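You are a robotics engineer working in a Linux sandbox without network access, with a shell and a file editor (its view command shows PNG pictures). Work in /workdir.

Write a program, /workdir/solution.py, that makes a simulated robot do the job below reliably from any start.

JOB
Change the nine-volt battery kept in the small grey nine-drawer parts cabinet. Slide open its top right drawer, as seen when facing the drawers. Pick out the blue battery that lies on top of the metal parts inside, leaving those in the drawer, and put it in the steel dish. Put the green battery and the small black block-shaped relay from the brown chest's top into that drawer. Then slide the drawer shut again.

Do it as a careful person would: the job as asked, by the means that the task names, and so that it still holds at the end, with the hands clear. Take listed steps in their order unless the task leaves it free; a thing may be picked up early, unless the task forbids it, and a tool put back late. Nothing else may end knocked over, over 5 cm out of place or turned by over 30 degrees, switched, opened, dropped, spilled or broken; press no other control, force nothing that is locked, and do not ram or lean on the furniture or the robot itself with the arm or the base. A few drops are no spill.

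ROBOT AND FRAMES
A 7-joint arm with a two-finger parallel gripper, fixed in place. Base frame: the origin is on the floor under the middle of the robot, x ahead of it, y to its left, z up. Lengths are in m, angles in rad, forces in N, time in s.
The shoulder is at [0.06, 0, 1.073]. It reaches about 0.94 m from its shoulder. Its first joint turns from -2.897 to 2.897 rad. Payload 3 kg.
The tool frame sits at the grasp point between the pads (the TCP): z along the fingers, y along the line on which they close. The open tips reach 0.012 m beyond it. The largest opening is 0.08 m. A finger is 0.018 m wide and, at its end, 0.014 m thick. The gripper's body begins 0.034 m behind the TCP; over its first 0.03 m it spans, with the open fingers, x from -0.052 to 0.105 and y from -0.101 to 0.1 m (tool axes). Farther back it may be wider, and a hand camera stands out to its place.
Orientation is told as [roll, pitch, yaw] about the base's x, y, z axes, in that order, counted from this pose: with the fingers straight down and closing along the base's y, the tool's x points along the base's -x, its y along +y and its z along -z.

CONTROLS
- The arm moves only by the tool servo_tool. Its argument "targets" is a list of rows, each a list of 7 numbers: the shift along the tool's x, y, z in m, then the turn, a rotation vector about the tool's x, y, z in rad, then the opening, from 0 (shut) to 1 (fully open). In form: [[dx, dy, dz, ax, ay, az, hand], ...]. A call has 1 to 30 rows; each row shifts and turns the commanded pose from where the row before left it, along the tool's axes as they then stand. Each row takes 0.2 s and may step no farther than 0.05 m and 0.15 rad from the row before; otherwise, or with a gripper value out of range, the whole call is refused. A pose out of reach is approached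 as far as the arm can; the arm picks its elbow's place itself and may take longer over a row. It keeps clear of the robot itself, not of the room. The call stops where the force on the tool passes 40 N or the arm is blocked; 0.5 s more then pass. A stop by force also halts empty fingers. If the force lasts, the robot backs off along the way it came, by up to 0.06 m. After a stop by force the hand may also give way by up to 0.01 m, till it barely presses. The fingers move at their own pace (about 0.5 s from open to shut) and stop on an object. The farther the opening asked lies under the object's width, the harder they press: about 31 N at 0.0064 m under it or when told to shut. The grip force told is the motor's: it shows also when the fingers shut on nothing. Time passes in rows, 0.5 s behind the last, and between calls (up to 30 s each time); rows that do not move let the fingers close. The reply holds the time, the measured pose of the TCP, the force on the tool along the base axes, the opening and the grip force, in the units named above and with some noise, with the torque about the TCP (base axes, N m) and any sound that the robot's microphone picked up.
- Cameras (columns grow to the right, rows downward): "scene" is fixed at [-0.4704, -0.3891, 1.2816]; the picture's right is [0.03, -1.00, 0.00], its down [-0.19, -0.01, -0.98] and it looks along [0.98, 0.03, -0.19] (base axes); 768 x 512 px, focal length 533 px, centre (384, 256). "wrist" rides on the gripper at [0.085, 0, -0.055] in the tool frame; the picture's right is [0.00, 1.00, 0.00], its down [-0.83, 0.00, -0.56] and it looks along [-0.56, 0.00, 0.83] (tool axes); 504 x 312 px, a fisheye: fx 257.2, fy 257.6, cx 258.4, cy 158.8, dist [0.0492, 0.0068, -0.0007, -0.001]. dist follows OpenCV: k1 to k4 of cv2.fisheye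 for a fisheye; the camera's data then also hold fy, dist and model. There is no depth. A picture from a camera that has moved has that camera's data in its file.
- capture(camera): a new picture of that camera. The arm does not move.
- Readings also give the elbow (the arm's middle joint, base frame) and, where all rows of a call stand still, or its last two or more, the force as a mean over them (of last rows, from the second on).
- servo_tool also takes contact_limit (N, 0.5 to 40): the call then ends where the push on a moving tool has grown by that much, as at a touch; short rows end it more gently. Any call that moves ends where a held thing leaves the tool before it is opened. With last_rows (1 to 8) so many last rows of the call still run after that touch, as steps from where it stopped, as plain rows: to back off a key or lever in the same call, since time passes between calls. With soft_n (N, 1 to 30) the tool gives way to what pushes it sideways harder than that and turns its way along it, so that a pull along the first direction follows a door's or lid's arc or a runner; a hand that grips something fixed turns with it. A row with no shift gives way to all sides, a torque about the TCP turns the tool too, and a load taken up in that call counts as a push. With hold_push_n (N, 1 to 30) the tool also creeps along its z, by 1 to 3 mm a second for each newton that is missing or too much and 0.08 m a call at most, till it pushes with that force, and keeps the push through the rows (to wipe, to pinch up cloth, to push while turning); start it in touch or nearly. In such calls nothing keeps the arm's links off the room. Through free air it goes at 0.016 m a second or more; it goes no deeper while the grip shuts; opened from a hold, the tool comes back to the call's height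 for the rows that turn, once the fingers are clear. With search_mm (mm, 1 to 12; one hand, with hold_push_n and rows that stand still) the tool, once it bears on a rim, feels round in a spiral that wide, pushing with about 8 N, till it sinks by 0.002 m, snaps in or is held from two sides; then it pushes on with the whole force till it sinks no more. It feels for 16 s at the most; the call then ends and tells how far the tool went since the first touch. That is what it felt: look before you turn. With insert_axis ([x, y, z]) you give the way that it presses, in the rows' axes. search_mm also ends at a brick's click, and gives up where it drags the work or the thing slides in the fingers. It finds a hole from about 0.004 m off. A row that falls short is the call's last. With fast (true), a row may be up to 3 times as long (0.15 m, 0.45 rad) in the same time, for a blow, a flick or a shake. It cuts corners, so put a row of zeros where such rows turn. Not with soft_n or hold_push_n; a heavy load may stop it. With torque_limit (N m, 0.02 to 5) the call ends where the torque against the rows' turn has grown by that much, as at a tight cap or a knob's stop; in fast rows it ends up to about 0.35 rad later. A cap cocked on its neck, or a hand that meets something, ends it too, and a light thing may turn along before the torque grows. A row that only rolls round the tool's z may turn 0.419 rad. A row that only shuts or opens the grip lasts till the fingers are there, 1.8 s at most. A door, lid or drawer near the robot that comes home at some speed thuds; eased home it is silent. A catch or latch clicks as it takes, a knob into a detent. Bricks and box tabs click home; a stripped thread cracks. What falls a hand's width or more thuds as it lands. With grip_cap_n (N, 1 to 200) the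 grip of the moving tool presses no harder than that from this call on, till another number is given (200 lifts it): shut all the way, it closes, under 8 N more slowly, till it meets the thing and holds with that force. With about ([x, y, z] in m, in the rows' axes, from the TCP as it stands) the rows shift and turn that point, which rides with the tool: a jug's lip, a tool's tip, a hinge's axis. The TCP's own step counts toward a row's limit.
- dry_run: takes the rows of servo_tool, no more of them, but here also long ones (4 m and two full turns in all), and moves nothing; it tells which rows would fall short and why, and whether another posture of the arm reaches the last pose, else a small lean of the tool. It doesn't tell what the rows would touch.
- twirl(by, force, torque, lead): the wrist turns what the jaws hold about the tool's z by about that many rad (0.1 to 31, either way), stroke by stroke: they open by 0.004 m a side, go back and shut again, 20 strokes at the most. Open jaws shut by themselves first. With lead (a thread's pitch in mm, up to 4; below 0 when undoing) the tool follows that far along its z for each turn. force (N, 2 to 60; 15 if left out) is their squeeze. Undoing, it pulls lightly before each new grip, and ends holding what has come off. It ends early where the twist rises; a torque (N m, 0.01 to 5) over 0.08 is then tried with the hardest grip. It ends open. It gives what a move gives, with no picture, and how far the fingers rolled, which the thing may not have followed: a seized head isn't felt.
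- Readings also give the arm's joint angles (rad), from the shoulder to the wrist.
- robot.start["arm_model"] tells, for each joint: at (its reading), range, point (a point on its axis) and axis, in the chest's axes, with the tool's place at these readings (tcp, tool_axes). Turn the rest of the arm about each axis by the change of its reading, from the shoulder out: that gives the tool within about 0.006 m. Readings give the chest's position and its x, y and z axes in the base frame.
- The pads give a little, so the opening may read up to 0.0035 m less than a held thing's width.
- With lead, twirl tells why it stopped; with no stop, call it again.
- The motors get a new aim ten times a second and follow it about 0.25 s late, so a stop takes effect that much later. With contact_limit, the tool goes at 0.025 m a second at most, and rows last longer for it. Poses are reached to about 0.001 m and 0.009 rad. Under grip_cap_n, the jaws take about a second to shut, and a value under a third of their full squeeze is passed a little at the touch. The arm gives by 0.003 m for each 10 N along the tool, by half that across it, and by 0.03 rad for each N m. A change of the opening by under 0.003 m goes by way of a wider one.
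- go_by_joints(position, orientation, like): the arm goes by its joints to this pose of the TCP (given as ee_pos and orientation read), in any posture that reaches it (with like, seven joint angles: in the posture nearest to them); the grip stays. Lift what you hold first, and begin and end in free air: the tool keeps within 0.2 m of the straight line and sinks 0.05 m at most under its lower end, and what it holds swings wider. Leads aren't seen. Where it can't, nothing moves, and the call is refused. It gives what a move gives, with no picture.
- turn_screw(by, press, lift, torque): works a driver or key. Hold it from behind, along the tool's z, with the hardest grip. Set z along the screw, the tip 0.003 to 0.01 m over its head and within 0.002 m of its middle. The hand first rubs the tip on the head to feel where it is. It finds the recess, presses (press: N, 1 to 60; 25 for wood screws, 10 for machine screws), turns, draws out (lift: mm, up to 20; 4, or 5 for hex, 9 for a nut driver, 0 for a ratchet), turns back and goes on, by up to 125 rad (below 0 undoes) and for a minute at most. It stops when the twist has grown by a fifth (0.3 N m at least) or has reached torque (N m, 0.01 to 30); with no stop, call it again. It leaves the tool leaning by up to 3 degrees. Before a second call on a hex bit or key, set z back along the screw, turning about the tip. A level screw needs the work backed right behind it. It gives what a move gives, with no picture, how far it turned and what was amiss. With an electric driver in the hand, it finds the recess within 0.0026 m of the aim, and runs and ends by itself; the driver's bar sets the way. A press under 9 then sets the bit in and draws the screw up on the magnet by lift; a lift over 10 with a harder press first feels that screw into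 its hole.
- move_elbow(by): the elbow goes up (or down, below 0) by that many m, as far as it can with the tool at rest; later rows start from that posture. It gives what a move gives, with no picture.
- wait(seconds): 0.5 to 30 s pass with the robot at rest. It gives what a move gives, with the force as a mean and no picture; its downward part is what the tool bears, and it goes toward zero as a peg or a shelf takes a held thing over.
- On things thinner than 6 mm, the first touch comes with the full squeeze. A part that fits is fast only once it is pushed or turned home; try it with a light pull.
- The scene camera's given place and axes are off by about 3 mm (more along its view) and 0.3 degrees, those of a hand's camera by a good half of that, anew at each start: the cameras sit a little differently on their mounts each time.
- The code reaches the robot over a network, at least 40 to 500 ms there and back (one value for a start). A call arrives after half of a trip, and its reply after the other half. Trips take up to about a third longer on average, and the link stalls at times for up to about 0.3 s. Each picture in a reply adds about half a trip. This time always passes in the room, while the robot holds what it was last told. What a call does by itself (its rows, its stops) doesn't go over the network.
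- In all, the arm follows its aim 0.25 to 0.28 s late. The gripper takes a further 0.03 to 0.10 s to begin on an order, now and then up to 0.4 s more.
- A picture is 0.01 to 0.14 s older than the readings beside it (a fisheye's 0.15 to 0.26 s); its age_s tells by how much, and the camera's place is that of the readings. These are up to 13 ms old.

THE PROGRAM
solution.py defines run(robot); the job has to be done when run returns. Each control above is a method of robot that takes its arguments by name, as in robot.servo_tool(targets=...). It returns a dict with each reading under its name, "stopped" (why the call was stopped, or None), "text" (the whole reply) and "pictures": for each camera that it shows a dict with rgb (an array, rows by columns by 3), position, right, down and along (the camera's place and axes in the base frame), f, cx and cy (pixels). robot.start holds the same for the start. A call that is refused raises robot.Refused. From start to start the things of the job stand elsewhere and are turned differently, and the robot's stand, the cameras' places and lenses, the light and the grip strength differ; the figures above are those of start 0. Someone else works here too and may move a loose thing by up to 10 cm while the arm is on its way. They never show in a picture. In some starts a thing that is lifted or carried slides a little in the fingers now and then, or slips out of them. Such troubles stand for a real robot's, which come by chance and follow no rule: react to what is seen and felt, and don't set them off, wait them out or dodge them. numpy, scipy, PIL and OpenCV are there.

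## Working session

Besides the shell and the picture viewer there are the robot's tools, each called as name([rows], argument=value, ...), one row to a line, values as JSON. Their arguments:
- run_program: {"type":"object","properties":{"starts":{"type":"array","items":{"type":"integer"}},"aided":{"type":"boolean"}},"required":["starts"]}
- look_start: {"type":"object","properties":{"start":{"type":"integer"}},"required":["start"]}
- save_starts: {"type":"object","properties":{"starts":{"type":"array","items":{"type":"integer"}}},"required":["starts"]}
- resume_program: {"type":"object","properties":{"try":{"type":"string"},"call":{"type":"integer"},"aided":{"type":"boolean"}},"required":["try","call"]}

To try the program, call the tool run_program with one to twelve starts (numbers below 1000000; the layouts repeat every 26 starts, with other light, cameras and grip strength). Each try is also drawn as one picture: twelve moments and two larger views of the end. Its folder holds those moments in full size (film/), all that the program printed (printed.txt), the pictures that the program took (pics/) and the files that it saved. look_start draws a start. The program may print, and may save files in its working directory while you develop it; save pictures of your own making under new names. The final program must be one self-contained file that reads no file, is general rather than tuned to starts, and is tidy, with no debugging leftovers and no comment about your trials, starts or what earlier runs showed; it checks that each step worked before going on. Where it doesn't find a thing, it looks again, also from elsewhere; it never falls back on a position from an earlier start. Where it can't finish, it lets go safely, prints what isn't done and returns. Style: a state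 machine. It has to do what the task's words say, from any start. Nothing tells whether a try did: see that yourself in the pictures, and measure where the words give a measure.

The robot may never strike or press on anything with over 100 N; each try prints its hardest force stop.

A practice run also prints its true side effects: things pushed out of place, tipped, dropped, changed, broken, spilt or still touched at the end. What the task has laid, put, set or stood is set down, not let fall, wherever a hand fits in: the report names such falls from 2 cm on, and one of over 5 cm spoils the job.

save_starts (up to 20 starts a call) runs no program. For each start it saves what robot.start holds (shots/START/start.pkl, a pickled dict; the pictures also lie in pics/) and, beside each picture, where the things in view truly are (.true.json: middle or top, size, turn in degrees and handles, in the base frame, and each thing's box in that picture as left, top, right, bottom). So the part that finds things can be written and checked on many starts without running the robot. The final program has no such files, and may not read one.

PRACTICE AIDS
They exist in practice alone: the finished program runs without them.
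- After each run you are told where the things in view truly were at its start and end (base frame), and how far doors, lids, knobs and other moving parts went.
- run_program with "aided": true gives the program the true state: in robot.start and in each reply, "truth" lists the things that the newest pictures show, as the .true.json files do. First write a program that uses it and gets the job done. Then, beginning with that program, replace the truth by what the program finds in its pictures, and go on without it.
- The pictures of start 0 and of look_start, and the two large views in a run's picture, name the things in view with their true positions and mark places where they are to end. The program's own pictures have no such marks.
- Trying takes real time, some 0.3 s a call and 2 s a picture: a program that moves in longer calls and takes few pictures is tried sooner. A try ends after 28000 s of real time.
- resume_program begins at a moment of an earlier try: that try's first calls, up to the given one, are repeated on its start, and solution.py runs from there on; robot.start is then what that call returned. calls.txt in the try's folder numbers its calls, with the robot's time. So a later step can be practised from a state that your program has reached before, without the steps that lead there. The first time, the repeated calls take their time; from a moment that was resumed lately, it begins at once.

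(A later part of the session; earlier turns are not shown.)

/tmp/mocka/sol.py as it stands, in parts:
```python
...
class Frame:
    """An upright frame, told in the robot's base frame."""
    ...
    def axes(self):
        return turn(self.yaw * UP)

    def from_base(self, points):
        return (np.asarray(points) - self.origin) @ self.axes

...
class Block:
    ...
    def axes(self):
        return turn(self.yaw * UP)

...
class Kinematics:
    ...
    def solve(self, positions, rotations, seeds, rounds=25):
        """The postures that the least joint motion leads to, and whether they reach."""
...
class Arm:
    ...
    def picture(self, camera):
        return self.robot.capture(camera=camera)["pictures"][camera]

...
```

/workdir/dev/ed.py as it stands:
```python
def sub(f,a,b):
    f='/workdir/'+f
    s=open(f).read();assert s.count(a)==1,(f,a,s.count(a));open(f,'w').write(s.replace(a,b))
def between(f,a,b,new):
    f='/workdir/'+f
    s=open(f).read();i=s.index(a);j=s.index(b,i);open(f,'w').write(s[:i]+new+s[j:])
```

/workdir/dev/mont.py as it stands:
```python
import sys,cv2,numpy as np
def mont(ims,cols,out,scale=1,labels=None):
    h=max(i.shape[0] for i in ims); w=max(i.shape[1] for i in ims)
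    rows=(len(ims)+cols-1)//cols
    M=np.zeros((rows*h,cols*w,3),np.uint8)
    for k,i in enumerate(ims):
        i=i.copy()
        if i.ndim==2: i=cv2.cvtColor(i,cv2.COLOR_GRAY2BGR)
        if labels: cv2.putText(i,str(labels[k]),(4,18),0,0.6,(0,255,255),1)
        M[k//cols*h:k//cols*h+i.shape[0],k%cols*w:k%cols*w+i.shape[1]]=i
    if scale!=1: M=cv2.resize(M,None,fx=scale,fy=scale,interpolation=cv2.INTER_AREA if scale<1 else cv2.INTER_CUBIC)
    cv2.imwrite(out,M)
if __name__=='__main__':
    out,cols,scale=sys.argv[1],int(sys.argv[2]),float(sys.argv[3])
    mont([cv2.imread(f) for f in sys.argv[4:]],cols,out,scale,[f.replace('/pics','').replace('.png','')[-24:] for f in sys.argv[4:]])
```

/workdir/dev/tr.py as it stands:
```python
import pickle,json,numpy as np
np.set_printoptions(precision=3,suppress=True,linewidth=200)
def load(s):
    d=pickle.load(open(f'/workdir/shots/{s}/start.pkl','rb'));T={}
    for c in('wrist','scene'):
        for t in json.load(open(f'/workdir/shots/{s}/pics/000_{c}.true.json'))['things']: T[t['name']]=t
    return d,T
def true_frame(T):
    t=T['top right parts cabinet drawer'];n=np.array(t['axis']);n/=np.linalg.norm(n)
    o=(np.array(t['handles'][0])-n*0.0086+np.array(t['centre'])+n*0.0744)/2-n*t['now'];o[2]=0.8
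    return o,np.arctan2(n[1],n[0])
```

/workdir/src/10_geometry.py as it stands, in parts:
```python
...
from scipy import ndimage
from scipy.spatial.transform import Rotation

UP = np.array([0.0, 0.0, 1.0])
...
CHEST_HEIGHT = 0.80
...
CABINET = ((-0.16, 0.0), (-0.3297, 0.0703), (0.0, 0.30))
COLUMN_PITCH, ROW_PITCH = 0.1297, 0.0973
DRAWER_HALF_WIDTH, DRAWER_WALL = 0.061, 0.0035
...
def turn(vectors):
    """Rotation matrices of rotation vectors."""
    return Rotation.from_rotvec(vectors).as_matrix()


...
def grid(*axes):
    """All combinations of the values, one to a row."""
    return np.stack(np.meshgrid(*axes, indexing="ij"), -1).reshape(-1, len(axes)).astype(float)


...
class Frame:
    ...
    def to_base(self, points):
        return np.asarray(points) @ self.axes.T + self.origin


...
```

```bash
cd /workdir; grep -v -e seen -e capture runs/005_start7/log.txt | cut -c1-170 | sed 's/stopped in row/STOP/; s/  */ /g' | cut -c1-150 | sed -n '9,60p'; grep -h -i -e stopped -e sound -e heard runs/005_start{8,2}/log.txt | sed 's/  */ /g; s/ F .*\] / /' | cut -c1-130
```

```text
 7 t11.2 7r [ 0.2141 -0.2023 0.1716] [ 0. 0.1 -0.01] F [-0.2, 0.5, 1.0] gap 0.0799 q [ 0.9 0.3 -2. 2.5 0.4 0.7 -0.6] 
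== open_drawer None drawer 0.0000
 9 t14.5 9r [ 0.0926 -0.0026 0.2908] [-0. 0.29 0.01] F [-0.6, -0.2, 0.1] gap 0.0799 q [ 0.9 -0.4 -2.1 1.8 -0.2 0.9 -0.4] 
 10 t19.4 20r [0.0405 0.0117 0.2483] [-0.66 1.43 -1.14] F [-0.2, -0.1, -1.3] gap 0.0218 q [ 0.6 -1.4 -1.7 1.9 0.6 0.4 -0.4] 
 11 t22.5 13r contact=3 [0.0144 0.0124 0.2505] [-0.66 1.43 -1.13] F [-0.3, -0.8, 0.0] gap 0.0218 q [ 0.7 -1.4 -1.7 1.8 0.5 0.4 -0.4] STOP 11: the forc
 12 t23.7 2r [0.0162 0.012 0.2504] [-0.66 1.43 -1.13] F [-0.6, -0.3, 0.2] gap 0.0218 q [ 0.7 -1.4 -1.7 1.8 0.5 0.4 -0.4] 
 13 t24.9 1r [0.0167 0.0124 0.251 ] [-0.66 1.43 -1.13] F [-0.1, -0.8, -0.2] gap 0.003 q [ 0.7 -1.4 -1.7 1.8 0.5 0.4 -0.4] mean force: [-0.02, 0.05, 0.
 14 t30.9 26r contact=12 [0.1403 0.0125 0.2511] [-0.66 1.43 -1.13] F [0.3, -2.3, 3.7] gap 0.003 q [ 0.3 -1.4 -1.6 2.2 0.6 0.4 -0.4] 
 15 t32.6 1r [0.1404 0.0124 0.2511] [-0.66 1.43 -1.14] F [0.2, -0.3, 0.9] gap 0.0219 q [ 0.3 -1.3 -1.6 2.2 0.6 0.4 -0.4] mean force: [0.0, -0.24, 0.07
 16 t34.0 3r [0.1608 0.0122 0.2488] [-0.66 1.43 -1.14] F [-0.3, 0.0, -0.4] gap 0.0219 q [ 0.2 -1.3 -1.6 2.2 0.6 0.4 -0.4] 
 17 t40.9 27r [ 0.0863 -0.0013 0.3354] [-0. -0. -0.] F [-0.1, 0.7, -0.1] gap 0.0797 q [ 1.1 -0.6 -2.1 1.4 -0.5 1.5 -0.2] 
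== pick blue battery drawer 0.1236
 19 t43.5 4r [0.0887 0.0078 0.3317] [-0. 0.35 0. ] F [0.5, -1.0, 1.1] gap 0.0385 q [ 0.7 -0.5 -1.9 1.7 -0.4 0.9 -0.3] 
 21 t45.3 2r [0.0894 0.0069 0.3312] [-0. 0.35 0. ] F [0.5, -0.5, 0.1] gap 0.0385 q [ 0.7 -0.5 -1.9 1.7 -0.4 0.9 -0.3] 
 22 t50.5 22r contact=3 [0.0691 0.008 0.2738] [0. 0.34 0. ] F [0.7, 0.1, 0.2] gap 0.0385 q [ 0.8 -0.6 -2. 1.7 -0.5 0.9 -0.3] 
 23 t51.8 1r [0.0691 0.0079 0.2738] [0. 0.34 0. ] F [0.1, -0.3, -0.2] gap 0.0255 q [ 0.8 -0.6 -2. 1.7 -0.5 0.9 -0.3] mean force: [-0.2, -0.25, 0.09]
 24 t53.8 6r [0.0894 0.0091 0.3313] [-0.01 0.35 -0. ] F [-1.0, 0.7, -0.4] gap 0.0255 q [ 0.7 -0.5 -1.9 1.7 -0.4 1. -0.3] 
== place blue battery drawer 0.1236
 25 t59.9 22r [ 0.1261 -0.0601 0.0844] [0.01 0.52 0. ] F [-0.3, -0.6, -0.6] gap 0.0255 q [ 1. -0.5 -2.4 2.3 -0.5 0.1 -0.3] 
 27 t62.4 2r [ 0.125 -0.0599 0.0847] [-0. 0.52 0. ] F [-0.4, 0.7, -0.6] gap 0.0255 q [ 1. -0.6 -2.4 2.3 -0.5 0.1 -0.3] 
 28 t67.7 25r contact=2.5 [ 0.1016 -0.0595 0.0308] [-0. 0.52 0. ] F [0.0, 0.0, 1.0] gap 0.0255 q [ 1.2 -0.7 -2.6 2.2 -0.5 -0. -0.2] STOP 22: the force
 29 t68.9 1r [ 0.1015 -0.0595 0.0315] [-0. 0.52 0. ] F [0.1, -0.8, 2.5] gap 0.0298 q [ 1.2 -0.7 -2.6 2.2 -0.5 -0. -0.2] mean force: [0.53, -0.44, 2.73
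 30 t71.1 7r [ 0.1265 -0.0614 0.0834] [-0. 0.52 0. ] F [0.9, -1.2, 1.0] gap 0.0302 q [ 1. -0.6 -2.4 2.3 -0.5 0.1 -0.3] 
== pick green battery drawer 0.1236
 32 t77.3 24r [ 0.1341 -0.2561 0.0743] [-0. -0. 1.8] F [0.4, -0.6, 0.4] gap 0.0461 q [ 1.1 -0.6 -2.1 2.2 -0.7 0.8 -1.5] 
 34 t79.0 2r [ 0.1338 -0.2566 0.073 ] [0. 0. 1.8] F [-0.1, -0.4, 0.6] gap 0.0461 q [ 1.2 -0.6 -2.1 2.2 -0.8 0.8 -1.4] 
 35 t84.1 21r contact=3 [ 0.1346 -0.2601 0.0133] [-0. -0. 1.8] F [-0.6, 0.5, -0.4] gap 0.0461 q [ 1.3 -0.7 -2.2 2.2 -0.9 0.7 -1.4] 
 36 t85.3 1r [ 0.1347 -0.2602 0.0131] [-0. -0. 1.8] F [0.5, 0.6, 0.1] gap 0.0251 q [ 1.3 -0.7 -2.2 2.2 -0.9 0.7 -1.4] mean force: [-0.04, 0.33, 0.02]
 37 t87.3 6r [ 0.1339 -0.2565 0.0737] [0. 0.01 1.8 ] F [-0.1, 0.2, 0.1] gap 0.0251 q [ 1.1 -0.6 -2.1 2.2 -0.8 0.8 -1.4] 
== place green battery drawer 0.1236
 38 t94.3 30r [ 0.0846 -0.1204 0.3312] [ 0. -0. 0.] F [0.3, 2.0, -0.4] gap 0.0251 q [ 1.2 -0.3 -2.3 1.6 -0.2 1.3 -0.2] 
 39 t96.3 6r [ 0.0405 -0.0076 0.3308] [ 0. -0. 0.] F [-0.3, -0.2, 0.6] gap 0.0251 q [ 1.4 -0.6 -2.4 1.1 -0.4 1.5 -0.3] 
 41 t98.1 2r [ 0.0366 -0.009 0.3319] [ 0. -0. 0.] F [0.0, 0.8, -0.1] gap 0.0251 q [ 1.4 -0.7 -2.4 1.1 -0.4 1.5 -0.3] 
 42 t103.4 25r contact=2.5 [ 0.0351 -0.0095 0.2716] [ 0. -0. 0.] F [-0.5, -0.2, 0.4] gap 0.0251 q [ 1.4 -0.7 -2.4 1.3 -0.4 1.4 -0.3] STOP 23: the forc
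 43 t104.6 1r [ 0.035 -0.0098 0.2716] [ 0. -0. 0.] F [0.2, 0.5, 0.0] gap 0.0304 q [ 1.4 -0.7 -2.4 1.3 -0.4 1.4 -0.3] mean force: [0.3, -0.01, 0.21]
 44 t107.1 8r [ 0.0373 -0.0067 0.3314] [ 0. -0. 0.] F [-0.1, 0.2, -0.4] gap 0.0304 q [ 1.4 -0.7 -2.4 1.1 -0.4 1.5 -0.3] 
== pick relay drawer 0.1236
 46 t113.5 25r [ 0.234 -0.0028 0.0723] [0. 0. 1.57] F [0.2, 0.5, 0.5] gap 0.0345 q [ 0.9 -0.4 -2.4 2.2 -0.5 0.7 -1.9] 
 48 t115.2 2r [0.2335 0.0001 0.0744] [-0. -0. 1.57] F [-1.0, -0.3, 0.0] gap 0.0345 q [ 0.9 -0.5 -2.4 2.2 -0.5 0.7 -1.9] 
 49 t120.5 22r contact=3 [0.2342 0.0014 0.0145] [0. 0. 1.57] F [0.5, -0.8, -0.3] gap 0.0345 q [ 1. -0.6 -2.5 2.2 -0.6 0.6 -1.8] 
 50 t121.7 1r [0.2342 0.0014 0.0145] [0. 0. 1.57] F [-0.7, -0.1, -0.4] gap 0.0131 q [ 1. -0.6 -2.5 2.2 -0.6 0.6 -1.8] mean force: [0.17, 0.01, -0.33]
 51 t123.5 5r [ 0.2333 -0.0001 0.0734] [0. 0. 1.57] F [0.8, 0.0, -0.5] gap 0.0131 q [ 0.9 -0.4 -2.4 2.2 -0.5 0.7 -1.9] 
== place relay drawer 0.1236
 52 t130.5 30r [0.1085 0.0083 0.3345] [-0. -0. 0.] F [-0.4, -0.9, 0.6] gap 0.0131 q [ 1.1 -0.4 -2.3 1.4 -0.3 1.4 -0.4] 
 53 t131.7 2r [0.0831 0.0096 0.3341] [-0. -0. -0.01] F [0.1, -0.4, 0.8] gap 0.0131 q [ 1.2 -0.5 -2.3 1.3 -0.4 1.4 -0.3] 
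 55 t133.5 2r [0.0866 0.0085 0.3313] [0. 0. 0.] F [-0.3, -0.2, 0.2] gap 0.0131 q [ 1.2 -0.5 -2.3 1.4 -0.4 1.4 -0.3] 
 56 t138.6 25r contact=2.5 [0.0868 0.0069 0.2727] [0. 0. 0.] F [0.2, 0.2, 1.0] gap 0.0131 q [ 1.2 -0.5 -2.3 1.5 -0.4 1.3 -0.3] STOP 21: the force on t
 57 t139.8 1r [0.0869 0.0069 0.2727] [0. 0. 0.] F [0.1, -0.2, 0.2] gap 0.0182 q [ 1.2 -0.5 -2.3 1.5 -0.4 1.3 -0.3] mean force: [0.13, -0.03, 0.22]
 58 t142.1 7r [0.086 0.0078 0.3308] [-0.01 -0. -0.01] F [0.5, -0.2, -0.7] gap 0.0182 q [ 1.2 -0.5 -2.3 1.4 -0.4 1.4 -0.3] 
== shut_drawer relay drawer 0.1236
 60 t146.0 13r [0.1583 0.0024 0.2769] [0.01 0.78 0. ] F [-0.2, 1.4, -0.1] gap 0.0 q [ 0.6 -0. -2. 2.2 1. 0.4 -1.5] 
 61 t152.9 30r contact=9 [ 0.0394 -0.0013 0.2762] [-0. 0.78 0.01] F [-0.9, -0.2, -0.4] gap 0.0 q [ 1.1 -0.4 -2.3 1.9 0.4 0.3 -1. ] 
 18 t34.6 25r contact=2.5 [ 0.1617 -0.1575 0.0209] [-0.09 0.34 0.26] stopped in row 22: the force on the tool changed by as much a
 24 t49.1 13r contact=3 [0.0119 0.0291 0.251 ] [-1.48 0.53 -0.35] stopped in row 11: the force on the tool changed by as much as w
 35 t74.7 22r contact=3 [ 0.0556 -0.0006 0.2706] [-0. -0. -0.01] stopped in row 22: the force on the tool changed by as much as wa
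 42 t94.1 25r contact=2.5 [ 0.0249 -0.3866 0.0166] [-0. 0. -0.53] stopped in row 25: the force on the tool changed by as much as w
 58 t139.3 25r contact=2.5 [0.0892 0.0015 0.2836] [ 0. -0.54 0. ] stopped in row 21: the force on the tool changed by as much as w
 71 t170.0 26r contact=2.5 [0.0364 0.0072 0.2716] [0. 0. 0.] stopped in row 22: the force on the tool changed by as much as was as
 20 t39.5 25r contact=2.5 [ 0.2244 -0.4396 0.0169] [-0. 0.49 -0. ] stopped in row 22: the force on the tool changed by as much as 
 26 t55.1 14r contact=3 [0.0146 0.0159 0.2508] [-1.01 1.2 -0.87] stopped in row 12: the force on the tool changed by as much as wa
 43 t97.5 25r contact=2.5 [ 0.217 -0.2082 0.0179] [-0. 0. 0.] stopped in row 25: the force on the tool changed by as much as was a
 57 t128.5 26r contact=2.5 [ 0.0392 -0.0071 0.2804] [-0. 0.17 0.01] stopped in row 20: the force on the tool changed by as much as
 71 t162.4 25r contact=2.5 [0.0855 0.0083 0.2709] [-0. -0. 0.] stopped in row 22: the force on the tool changed by as much as was 
 77 t179.0 9r contact=9 [0.0143 0. 0.2773] [ 0. 0.79 -0. ] heard: click | stopped in row 9: the force on the tool changed by as mu
```

```bash
cd /workdir/dev; cat > ../src/30_view.py <<'E'


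class View:
    """A picture, with its camera told in a frame (in the base frame if none is given)."""

    def __init__(self, picture, frame=None):
        frame = frame or Frame(np.zeros(3), 0.0)
        self.rgb = np.asarray(picture["rgb"], np.float32)
        self.eye = frame.from_base(picture["position"])
        self.axes = frame.axes.T @ np.array([picture["right"], picture["down"], picture["along"]]).T
        self.focal = np.array([picture["f"], picture.get("fy", picture["f"])])
        self.dist = picture["dist"] if picture.get("model") == "fisheye" else None
        self.middle = np.array([picture["cx"], picture["cy"]]) - 0.5
        self.extent = np.array(self.rgb.shape[1::-1])

    def _bend(self, angle):
        return np.polyval([*self.dist[::-1], 1], angle * angle)

    def project(self, points):
        """The column and row at which each point shows."""
        local = (points - self.eye) @ self.axes
        if self.dist is None:
            scale = 1 / np.maximum(local[..., 2], 1e-3)
        else:
            radius = np.hypot(local[..., 0], local[..., 1]) + 1e-12
            angle = np.minimum(np.arctan2(radius, local[..., 2]), 1.5)
            scale = angle * self._bend(angle) / radius
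        return self.middle + self.focal * local[..., :2] * scale[..., None]

    def rays(self):
        """The direction in which each pixel looks."""
        flat = (np.moveaxis(np.indices(self.rgb.shape[:2])[::-1], 0, -1) - self.middle) / self.focal
        ahead = np.ones(flat.shape[:2])
        if self.dist is not None:
            angle = radius = np.linalg.norm(flat, axis=-1) + 1e-9
            for _ in range(5):
                angle = radius / self._bend(angle)
            ahead = radius / np.tan(angle)
        rays = np.dstack([flat, ahead]) @ self.axes.T
        return rays / np.linalg.norm(rays, axis=-1, keepdims=True)

    def shows(self, points, border=1):
        pixels = self.project(points)
        return ((pixels >= border) & (pixels < self.extent - border)).all(-1)

    def sample(self, image, points, outside=0.0):
        """The values of a one-channel image where the points show."""
        return ndimage.map_coordinates(image, np.moveaxis(self.project(points), -1, 0)[::-1], order=1, cval=outside)
E
cat > lib.py <<'E'
import os,glob,sys
os.environ['OMP_NUM_THREADS']=os.environ['OPENBLAS_NUM_THREADS']='1'
from tr import *
from mont import mont
for _f in sorted(glob.glob('/workdir/src/*.py')): exec(compile(open(_f).read(),_f,'exec'))
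def recs(pat):
    for d in sorted(glob.glob('/workdir/runs/'+pat)):
        if not os.path.exists(d+'/rec.pkl'): continue
        s=int(d.split('start')[1].split('_')[0]);F=Frame(*true_frame(load(s%26)[1]))
        yield d.split('/')[-1],F,pickle.load(open(d+'/rec.pkl','rb'))
def rgbat(v,P): return np.dstack([v.sample(v.rgb[...,k],P) for k in range(3)])
def u8(a,g=None): return np.clip(a[...,::-1]*(g or 240/np.percentile(a,99.5)),0,255).astype(np.uint8).copy()
E
cat > t4.py <<'E'
from lib import *
ys=np.arange(-.35,.09,.0005);zs=np.arange(.32,-.02,-.0005)
P=np.stack(np.broadcast_arrays(0,ys[None],zs[:,None]),-1);ims=[]
for n,F,R in recs('005*[78]'):
    for r in R[:2]: ims.append(cv2.resize(u8(rgbat(View(r['pic'],F),P)),None,fx=.5,fy=.5,interpolation=cv2.INTER_AREA))
ys=np.arange(-.9,.14,.001);xs=np.arange(-.2,.34,.001)
P=np.stack(np.broadcast_arrays(xs[:,None],ys[None],0),-1);A=[];W=[]
for s in range(26):
    d,T=load(s);v=View(d['pictures']['scene'],Frame(*true_frame(T)));A.append(rgbat(v,P).astype(np.uint8));W.append(v.shows(P))
M=np.sum(A,0)/np.maximum(np.sum(W,0),1)[...,None];im=u8(M)
for y in(-.8,.088):cv2.line(im,(int((y+.9)*1000),0),(int((y+.9)*1000),540),(0,255,255))
for x in(-.16,.285):cv2.line(im,(0,int((x+.2)*1000)),(1040,int((x+.2)*1000)),(0,255,255))
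mont(ims,4,'m1.png');a=cv2.imread('m1.png');b=np.zeros((540,a.shape[1],3),np.uint8);b[:,:1040]=im[:540,:1040];cv2.imwrite('m1.png',cv2.resize(np.vstack([a,b]),None,fx=.8,fy=.8,interpolation=cv2.INTER_AREA))
L=[]
for s,pts in((1,[(679,45),(624,490)]),(6,[(147,60),(171,420)])):
    v=View(load(s)[0]['pictures']['scene']);r=v.rays();L.append((v.eye,r[pts[0][1],pts[0][0]]));print(v.eye+r[pts[1][1]+12,pts[1][0]]*(0.74-v.eye[2])/r[pts[1][1]+12,pts[1][0]][2])
t=np.linalg.solve(np.c_[L[0][1][:2],-L[1][1][:2]],(L[1][0]-L[0][0])[:2]);print(L[0][0]+t[0]*L[0][1],L[1][0]+t[1]*L[1][1],t)
E
python3 t4.py
```

```text
[0.075 0.098 0.74 ]
[-0.208  0.175  0.74 ]
[0.12  0.088 1.41 ] [0.12  0.088 1.419] [1.029 0.975]
```

View /workdir/dev/m1.png

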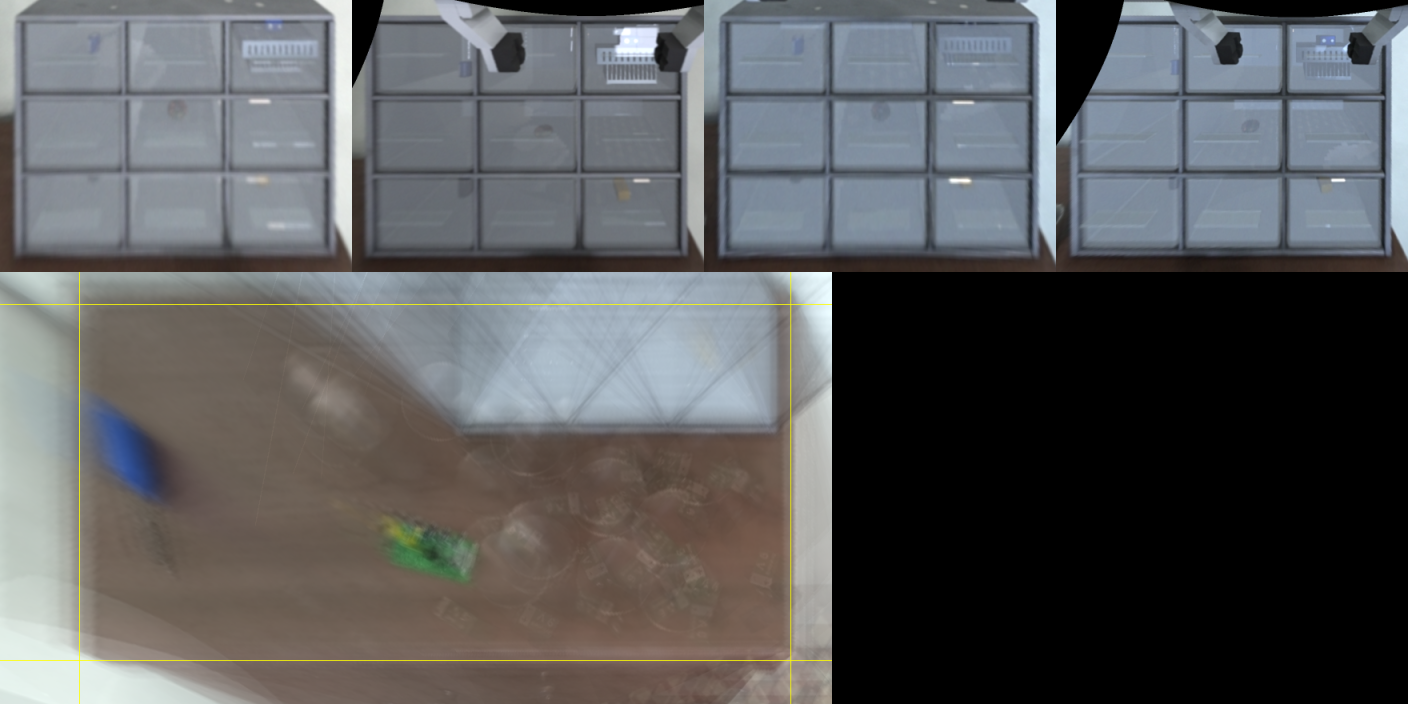

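```bash
cd /workdir/dev; sed -i 's/^CHEST_TOP = .*/CHEST_TOP = ((-0.16, 0.278), (-0.78, 0.085))/' ../src/10_geometry.py
cat > ../src/32_cabinet.py <<'E'


def front_bars():
    """The bars round the drawers' fronts: points along each piece, its cross direction, and if it is an inner one."""
    columns, rows = COLUMN_PITCH * np.arange(-2, 1), 0.0527 + ROW_PITCH * np.arange(3)
    spread = np.linspace(-0.33, 0.33, 15)
    bars = []
    for line, cell in itertools.product(range(4), range(3)):
        inner = line in (1, 2)
        bars.append((grid([0], [columns[0] + (line - 0.5) * COLUMN_PITCH], rows[cell] + spread * ROW_PITCH), (0, 1, 0), inner))
        bars.append((grid([0], columns[cell] + spread * COLUMN_PITCH, [rows[0] + (line - 0.5) * ROW_PITCH]), UP, inner))
    return [np.array(part) for part in zip(*bars)]


BAR_POINTS, BAR_ACROSS, BAR_INNER = front_bars()


def cabinet_guesses(picture, count=8):
    """Frames within the arm's reach in which the cabinet's grid would lie on the picture's edges."""
    view = View(picture)
    shade = cv2.GaussianBlur(np.log(view.rgb.mean(2) + 10), (0, 0), 1.0)
    by_column, by_row = (cv2.GaussianBlur(np.minimum(np.abs(slope), 0.035), (0, 0), 2.5) for slope in np.gradient(shade)[::-1])
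    middle = np.array([0, -COLUMN_PITCH, 0])
    upright = BAR_ACROSS[:, 1] == 1
    panes = grid([0], COLUMN_PITCH * np.add.outer(np.arange(-2, 1), (-0.22, 0.22)).ravel(), 0.075 + ROW_PITCH * np.arange(3))
    parts = [(BAR_POINTS[upright, 2::10], by_column - 0.5 * by_row, 0), (BAR_POINTS[~upright, 2::10], by_row - 0.3 * by_column, 0),
             (panes, -1.2 * (by_column + by_row), -0.03)]
    places = grid(np.arange(-0.5, 1.15, 0.015), np.arange(-1.1, 1.1, 0.015), [CHEST_HEIGHT])
    reach = np.hypot(places[:, 0], places[:, 1])
    places = places[(reach > 0.4) & (reach < 1.15) & view.shows(places + 0.15 * UP)]
    scored = []
    for yaw in np.radians(np.arange(0, 360, 5)):
        axes = turn(yaw * UP)
        facing = places[((view.eye - places) @ axes[:, 0] > 0.15) & (places @ axes[:, 0] < -0.3)]
        scores = sum(view.sample(image, facing[:, None] + (points.reshape(-1, 3) - middle) @ axes.T, outside).mean(1)
                     for points, image, outside in parts)
        scored += [(scores[i], Frame(facing[i] - axes @ middle, yaw)) for i in np.argsort(-scores)[:30]]
    guesses = []
    for _, frame in sorted(scored, key=lambda pair: -pair[0]):
        if len(guesses) < count and all(np.linalg.norm(frame.origin - other.origin) > 0.04 for other in guesses):
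            guesses.append(frame)
    return guesses


def bar_offsets(view, frame, reach):
    """How far across each inner bar shows from where the frame puts it, and how plainly."""
    step = 0.0005
    across = np.arange(-reach - 0.012, reach + 0.012 + step / 2, step)
    points = frame.to_base(BAR_POINTS[BAR_INNER, None] + across[:, None, None] * BAR_ACROSS[BAR_INNER, None, None])
    profiles = np.median(view.sample(np.log(view.rgb.mean(2) + 10), points), axis=2)
    slopes = ndimage.gaussian_filter1d(profiles, 3, order=1) / step
    half, margin = round(0.0055 / step), round(0.012 / step)
    darker, lighter = np.roll(-slopes, half, 1).clip(0), np.roll(slopes, -half, 1).clip(0)
    match = np.sqrt(darker * lighter)[:, margin:-margin]
    return across[margin:-margin][match.argmax(1)], match.max(1) * view.shows(points).all((1, 2))


def fit_cabinet(pictures, frame):
    """Moves the frame onto the bars that the pictures show; also gives how well they then agree, from 0 to 1."""
    views = [View(picture) for picture in pictures]
    centres, across = BAR_POINTS[BAR_INNER].mean(1), BAR_ACROSS[BAR_INNER]
    for reach in (0.024, 0.012, 0.006, 0.005):
        found = [bar_offsets(view, frame, reach) for view in views]
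        seen = [frame.to_base(centres + offsets[:, None] * across) for offsets, _ in found]
        weights = np.concatenate([(plain / 15).clip(0, 1) for _, plain in found])

        def moved(change):
            return Frame(frame.origin + [change[0], change[1], 0], frame.yaw + change[2])

        def misses(change):
            trial, rows = moved(change), []
            for view, points in zip(views, seen):
                eye, points = trial.from_base(view.eye), trial.from_base(points)
                on_front = eye + (points - eye) * eye[0] / (eye[0] - points[:, :1])
                rows.append(((on_front - centres - change[3] * UP) * across).sum(1))
            return np.concatenate(rows)

        change = least_squares(lambda change: np.r_[weights * misses(change), change * (0.02, 0.02, 0.004, 0.5)],
                               np.zeros(4), loss="soft_l1", f_scale=0.001).x
        agreement = np.mean(weights * (np.abs(misses(change)) < 0.003))
        frame = moved(change)
    return frame, agreement
E
sed -i 's/^from scipy.spatial.transform/from scipy.optimize import least_squares\n&/' ../src/10_geometry.py
cat > t5.py <<'E'
from lib import *
import time
def err(F,G): return np.round(F.from_base(G.origin)[:2]*1e3,1),round(np.degrees((G.yaw-F.yaw+np.pi)%(2*np.pi)-np.pi),2)
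if len(sys.argv)<2:
  for s in range(26):
    d,T=load(s);F=Frame(*true_frame(T));t=time.time();p=d['pictures']['scene']
    r=[fit_cabinet([p],g) for g in cabinet_guesses(p)];i=int(np.argmax([a for _,a in r]))
    print(s,i,*err(F,r[i][0]),'%.2f'%r[i][1],'wrong %.2f'%max([0]+[a for g,a in r if np.linalg.norm(err(F,g)[0])>40]),'%.1fs'%(time.time()-t))
for n,F,R in recs(sys.argv[1] if len(sys.argv)>1 else '*'):
    G=Frame(F.origin+[.01,-.008,0],F.yaw+.03);o=[]
    for k in(1,2):
        G,a=fit_cabinet([r['pic'] for r in R[:k]],G);o+=[*err(F,G),'%.2f |'%a]
    G,a=fit_cabinet([R[1]['pic']],G)
    print(n,*o,*err(F,G))
E
python3 t5.py
```

```text
0 0 [3.6 3.5] 0.51 1.00 wrong 0.83 1.3s
1 0 [3.9 0.4] -0.07 1.00 wrong 0.84 1.3s
2 0 [-7.7 -3.9] -1.4 0.92 wrong 0.75 1.1s
3 0 [-5.3  0.8] -1.32 1.00 wrong 0.75 1.1s
4 6 [-7.2  2. ] -0.24 0.92 wrong 0.82 1.1s
5 0 [1.  5.1] -0.2 1.00 wrong 0.83 1.2s
6 0 [-37.5 -38.7] 1.86 0.83 wrong 0.83 0.9s
7 2 [-7.8 -5.7] -1.89 1.00 wrong 0.84 1.3s
8 0 [-4.  -3.8] 0.6 1.00 wrong 0.75 1.2s
9 0 [-2.7  5.2] -0.49 1.00 wrong 0.84 1.0s
10 0 [ 3.  -2.1] 0.27 1.00 wrong 0.83 1.1s
11 0 [2.3 3.2] 0.38 1.00 wrong 0.83 1.1s
12 0 [4.6 7.7] 0.58 1.00 wrong 0.83 1.0s
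13 0 [0.6 3.3] -0.17 0.92 wrong 0.75 1.1s
14 0 [2.1 2.9] -0.48 1.00 wrong 0.84 1.2s
15 1 [ -7.5 128.8] -1.81 0.75 wrong 0.75 1.1s
16 0 [-2.4  6.3] 0.35 1.00 wrong 0.84 0.8s
17 0 [-14.6   7.2] 1.88 1.00 wrong 0.83 1.5s
18 0 [-0.9  1.5] 0.08 1.00 wrong 0.75 0.8s
19 0 [ 7.1 12.7] 0.17 0.92 wrong 0.84 1.1s
20 0 [0.5 9.6] -0.09 0.92 wrong 0.75 1.2s
21 4 [-3.7 -2.9] 0.38 0.92 wrong 0.85 1.2s
22 0 [-10.7  -4.6] 2.64 1.00 wrong 0.84 1.3s
23 0 [-11.9  -9.2] -0.07 1.00 wrong 0.75 1.2s
24 1 [-10.8  -7.7] -0.96 1.00 wrong 0.75 1.1s
25 0 [-0.   5.1] -0.38 1.00 wrong 0.83 0.8s
005_start2 [-5.1  3.2] 0.11 0.92 | [-10.3   3.8] 0.11 0.79 | [-13.9   1.9] 0.02
005_start7 [-9.9 -1.4] 0.23 0.58 | [-8.7  1.5] 0.5 0.96 | [-8.8  2.3] 1.33
005_start8 [-1.7 -1.1] -0.16 1.00 | [-2.  -0.6] -0.09 1.00 | [-0.8  1.4] 0.05
```

```bash
cd /workdir/dev; cat > t6.py <<'E'
from lib import *
ims=[]
ac=np.arange(-.016,.016,.00025)
V=[(View(r['pic']),F) for n,F,R in recs('005*') for r in R[:2]]+[(View(load(s)[0]['pictures']['scene']),Frame(*true_frame(load(s)[1]))) for s in(6,15,22)]
order=np.r_[np.arange(0,24,2),np.arange(1,24,2)]
for v,F in V:
    col=[]
    for i in order:
        P=F.to_base(BAR_POINTS[i][:,None]+ac[None,:,None]*BAR_ACROSS[i]);a=rgbat(v,P);im=cv2.resize(u8(a,200/max(20,np.percentile(a,80))),(128,30));im[-2:]=0;im[:5,64]=(0,0,255);im[:5,[42,86]]=(0,255,255);col.append(im)
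    ims.append(np.pad(np.vstack(col),((0,0),(0,4),(0,0))))
mont(ims,len(ims),'m1.png')
E
python3 t6.py
```

```text
(no output)
```

View /workdir/dev/m1.png

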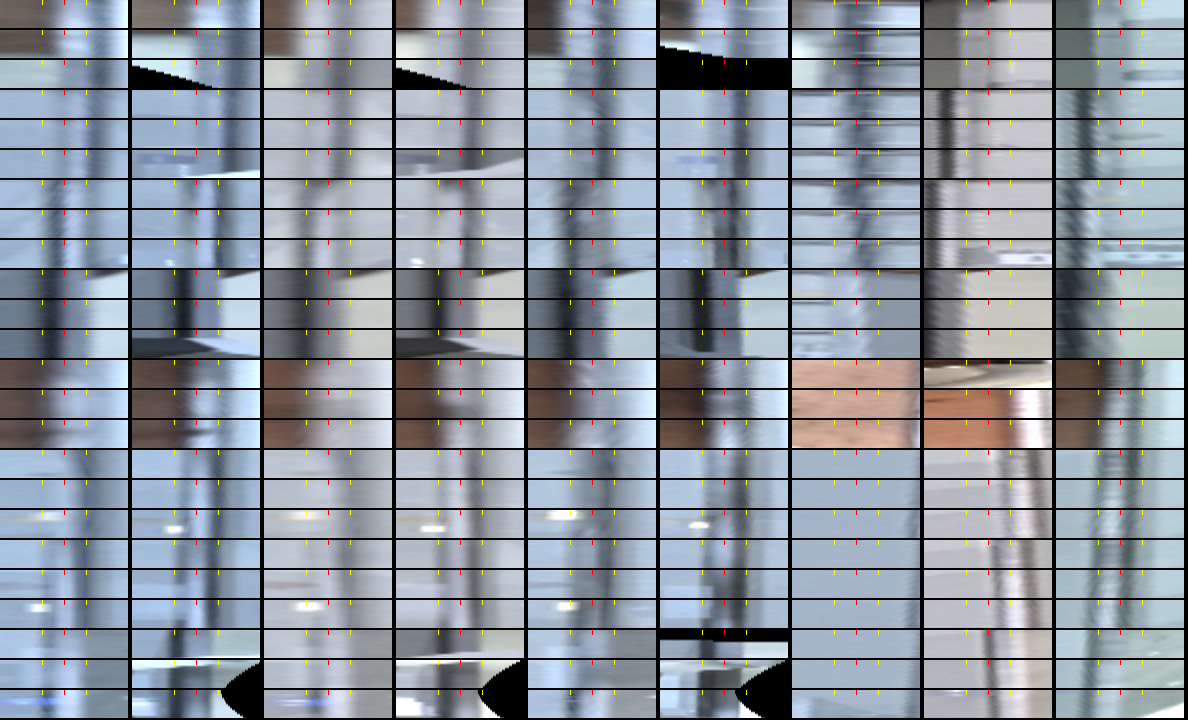

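```bash
cd /workdir/dev; python3 - <<'E'
from ed import *
f='src/32_cabinet.py'
between(f,"def front_bars","def cabinet_guesses",'''def front_lines(ys, zs):
    """Pieces of upright and level lines on the cabinet's front: points along each, and its outward cross direction."""
    spread = np.linspace(-0.33, 0.33, 15)
    pieces = []
    for cell in range(3):
        pieces += [(grid([FRAME_FRONT], [y], 0.0527 + ROW_PITCH * (cell + spread)), (0, np.sign(y + COLUMN_PITCH), 0)) for y in ys]
        pieces += [(grid([FRAME_FRONT], COLUMN_PITCH * (spread - cell), [z]), np.sign(z - 0.15) * UP) for z in zs]
    return [np.array(part) for part in zip(*pieces)]


BARS = front_lines((-0.3215, -0.1945, -0.065, 0.062), (0.007, 0.103, 0.2005, 0.293))
OUTLINE = front_lines(CABINET[1], [0.0])


''')
sub(f,"upright = BAR_ACROSS[:, 1] == 1","bars, upright = BARS[0], BARS[1][:, 2] == 0")
s=open('/workdir/'+f).read().replace('BAR_POINTS[upright','bars[upright').replace('BAR_POINTS[~upright','bars[~upright')
s=s[:s.index('def bar_offsets')]+'''def dark_line(profiles):
    """How plainly colour profiles, in steps of half a millimetre, show a gap beside a drawer."""
    shade = np.log(profiles.mean(2) + 10)
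    return ndimage.gaussian_filter1d(ndimage.black_tophat(shade, (1, 25)), 5) / 0.05


def cabinet_edge(profiles):
    """How plainly colour profiles that lead out of the cabinet leave its hue."""
    grey = profiles[:, :10].mean(1, keepdims=True) + 1
    foreign = np.linalg.norm(np.cross(profiles, grey), axis=2) / (grey ** 2).sum(2)
    return ndimage.gaussian_filter1d(foreign, 3, order=1) / 0.002


def fit_front(views, frame, lines, evidence, reaches):
    """Moves the frame onto the lines that the views show; also gives the share of them that then agree."""
    points, across = lines
    centres = points.mean(1)
    for reach in reaches:
        offsets = np.arange(-reach - 0.008, reach + 0.008, 0.0005)
        seen, weights = [], []
        for view in views:
            strips = frame.to_base(points[:, None] + offsets[:, None, None] * across[:, None, None])
            plainness = evidence(view.colours(strips).mean(2)) * (np.abs(offsets) <= reach)
            seen.append(frame.to_base(centres + offsets[plainness.argmax(1), None] * across))
            weights.append(plainness.max(1).clip(0, 1) * view.shows(strips).all((1, 2)))
        weights = np.concatenate(weights)

        def moved(change):
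            return Frame(frame.origin + [change[0], change[1], 0], frame.yaw + change[2])

        def misses(change):
            trial, rows = moved(change), []
            for view, marks in zip(views, seen):
                eye, marks = trial.from_base(view.eye), trial.from_base(marks)
                on_front = eye + (marks - eye) * (eye[0] - FRAME_FRONT) / (eye[0] - marks[:, :1])
                rows.append(((on_front - centres) * across).sum(1))
            return np.concatenate(rows)

        change = least_squares(lambda change: np.r_[weights * misses(change), change * (0.02, 0.02, 0.004)],
                               np.zeros(3), loss="soft_l1", f_scale=0.001).x
        agreement = np.mean(weights * np.exp(-(misses(change) / 0.007) ** 2))
        frame = moved(change)
    return frame, agreement


def recognise_cabinet(picture, guesses):
    """The frame, near one of the guesses, in which the picture shows the nine drawers; or None."""
    fits = [fit_front([View(picture)], guess, BARS, dark_line, (0.03, 0.018, 0.01)) for guess in guesses]
    frame, agreement = max(fits, key=lambda fit: fit[1], default=(None, 0))
    return frame if agreement > 0.5 else None


def measure_cabinet(pictures, frame):
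    """The frame fitted to the cabinet's outline in near pictures; or None."""
    frame, agreement = fit_front([View(picture) for picture in pictures], frame, OUTLINE, cabinet_edge, (0.02, 0.008, 0.005))
    return frame if agreement > 0.5 else None
'''
open('/workdir/'+f,'w').write(s)
open('/workdir/src/30_view.py','a').write('''
    def colours(self, points):
        return np.stack([self.sample(self.rgb[..., channel], points) for channel in range(3)], -1)
''')
sub('src/10_geometry.py',"COLUMN_PITCH, ROW_PITCH = 0.1297, 0.0973","COLUMN_PITCH, ROW_PITCH, FRAME_FRONT = 0.1297, 0.0973, -0.003")
E
cat > t5.py <<'E'
from lib import *
def err(F,G): return np.round(F.from_base(G.origin)[:2]*1e3,1),round(np.degrees((G.yaw-F.yaw+np.pi)%(2*np.pi)-np.pi),2)
if len(sys.argv)<2:
  for s in sorted(map(int,os.listdir('../shots'))):
    d,T=load(s);F=Frame(*true_frame(T));p=d['pictures']['scene']
    r=[fit_front([View(p)], g, BARS, dark_line, (0.03, 0.018, 0.01)) for g in cabinet_guesses(p)];i=int(np.argmax([a for _,a in r]))
    print(s,i,*err(F,r[i][0]),'%.2f'%r[i][1],'w%.2f'%max([0]+[a for g,a in r if np.linalg.norm(err(F,g)[0])>70]),end=' || ' if s%3<2 else '\n')
for n,F,R in recs(sys.argv[1] if len(sys.argv)>1 else '*'):
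    G=Frame(F.origin+[.02,-.015,0],F.yaw+.04);o=[]
    G,a=fit_front([View(R[0]['pic'])],G,BARS,dark_line,(0.03, 0.018, 0.01));o+=[*err(F,G),'%.2f |'%a]
    for k in(1,2):
        G,a=fit_front([View(r['pic']) for r in R[:k]],G,OUTLINE,cabinet_edge,(0.02, 0.008, 0.005));o+=[*err(F,G),'%.2f |'%a]
    print(n,*o)
E
python3 t5.py
```

```text
0 0 [9.8 7.5] 0.54 0.92 w0.70 || 1 0 [ 6.3 -1.2] -0.6 0.93 w0.70 || 2 1 [-15.4  -7.5] 1.26 0.91 w0.68
3 3 [-8.6  1.2] 0.74 0.92 w0.68 || 4 3 [-10.6   2.3] 0.82 0.94 w0.69 || 5 0 [4.1 3.3] -0.63 0.93 w0.70
6 3 [-45.9 -52.4] 2.42 0.75 w0.58 || 7 2 [7.2 3.6] -0.45 0.89 w0.68 || 8 4 [ 4.  -9.4] 0.05 0.89 w0.69
9 2 [-2.1  6.1] 0.5 0.94 w0.70 || 10 4 [ 5.9 -3.8] -0.82 0.90 w0.70 || 11 0 [7.  0.9] -0.28 0.88 w0.66
12 0 [4.3 3. ] 0.51 0.94 w0.68 || 13 0 [-10.5 -11.4] 1.09 0.89 w0.65 || 14 0 [4.  3.3] -0.1 0.86 w0.68
15 0 [-7.4 -1.3] 0.05 0.81 w0.69 || 16 0 [3.7 6.5] 0.27 0.90 w0.69 || 17 0 [-0.6  1.8] -0.62 0.81 w0.70
18 4 [2.1 4.6] 0.33 0.91 w0.70 || 19 0 [18.9 21.7] -0.66 0.85 w0.63 || 20 2 [3. 7.] -0.1 0.86 w0.66
21 4 [-4.6 -7.1] 0.81 0.88 w0.70 || 22 0 [ 2.6 -9.7] 0.25 0.80 w0.68 || 23 0 [-15.9 -13.3] 0.86 0.96 w0.70
24 0 [-15.   -7.8] 1.07 0.94 w0.70 || 25 0 [2.4 4. ] -0.61 0.90 w0.66 || 005_start2 [-1.6  2.7] 0.09 0.80 | [4.9 0.8] -0.14 0.95 | [4.3 0.5] -0.31 0.90 |
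005_start7 [-1.6 -0.7] 0.31 0.81 | [ 4.1 -2.1] 0.17 0.99 | [ 4.4 -1.9] 0.13 0.92 |
005_start8 [ 1.4 -1.7] -0.09 0.83 | [ 5.7 -3.3] -0.03 0.97 | [ 4.8 -3.6] -0.04 0.80 |
```

```bash
cd /workdir/dev; sed -i 's/, FRAME_FRONT = 0.1297, 0.0973, -0.003/ = 0.1297, 0.0973/' ../src/10_geometry.py; sed -i 's/grid(\[FRAME_FRONT\]/grid([0]/; s/(eye\[0\] - FRAME_FRONT)/eye[0]/' ../src/32_cabinet.py
cat > t7.py <<'E'
from lib import *
ims=[]
D={n:R for n,F,R in recs('005*')}
for n,k in(('005_start2',2),('005_start2',4),('005_start7',3),('005_start7',8),('005_start8',3)):
    a=D[n][k]['pic']['rgb'].astype(np.float32);b=cv2.GaussianBlur(a,(0,0),1)+3
    l=np.log(b);ims+=[u8(a,2),np.clip(128+300*(l[...,0]-l[...,1]),0,255).astype(np.uint8),np.clip(128+300*(l[...,2]-l[...,1]),0,255).astype(np.uint8)]
mont(ims,3,'m1.png')
E
python3 t7.py
```

```text
(no output)
```

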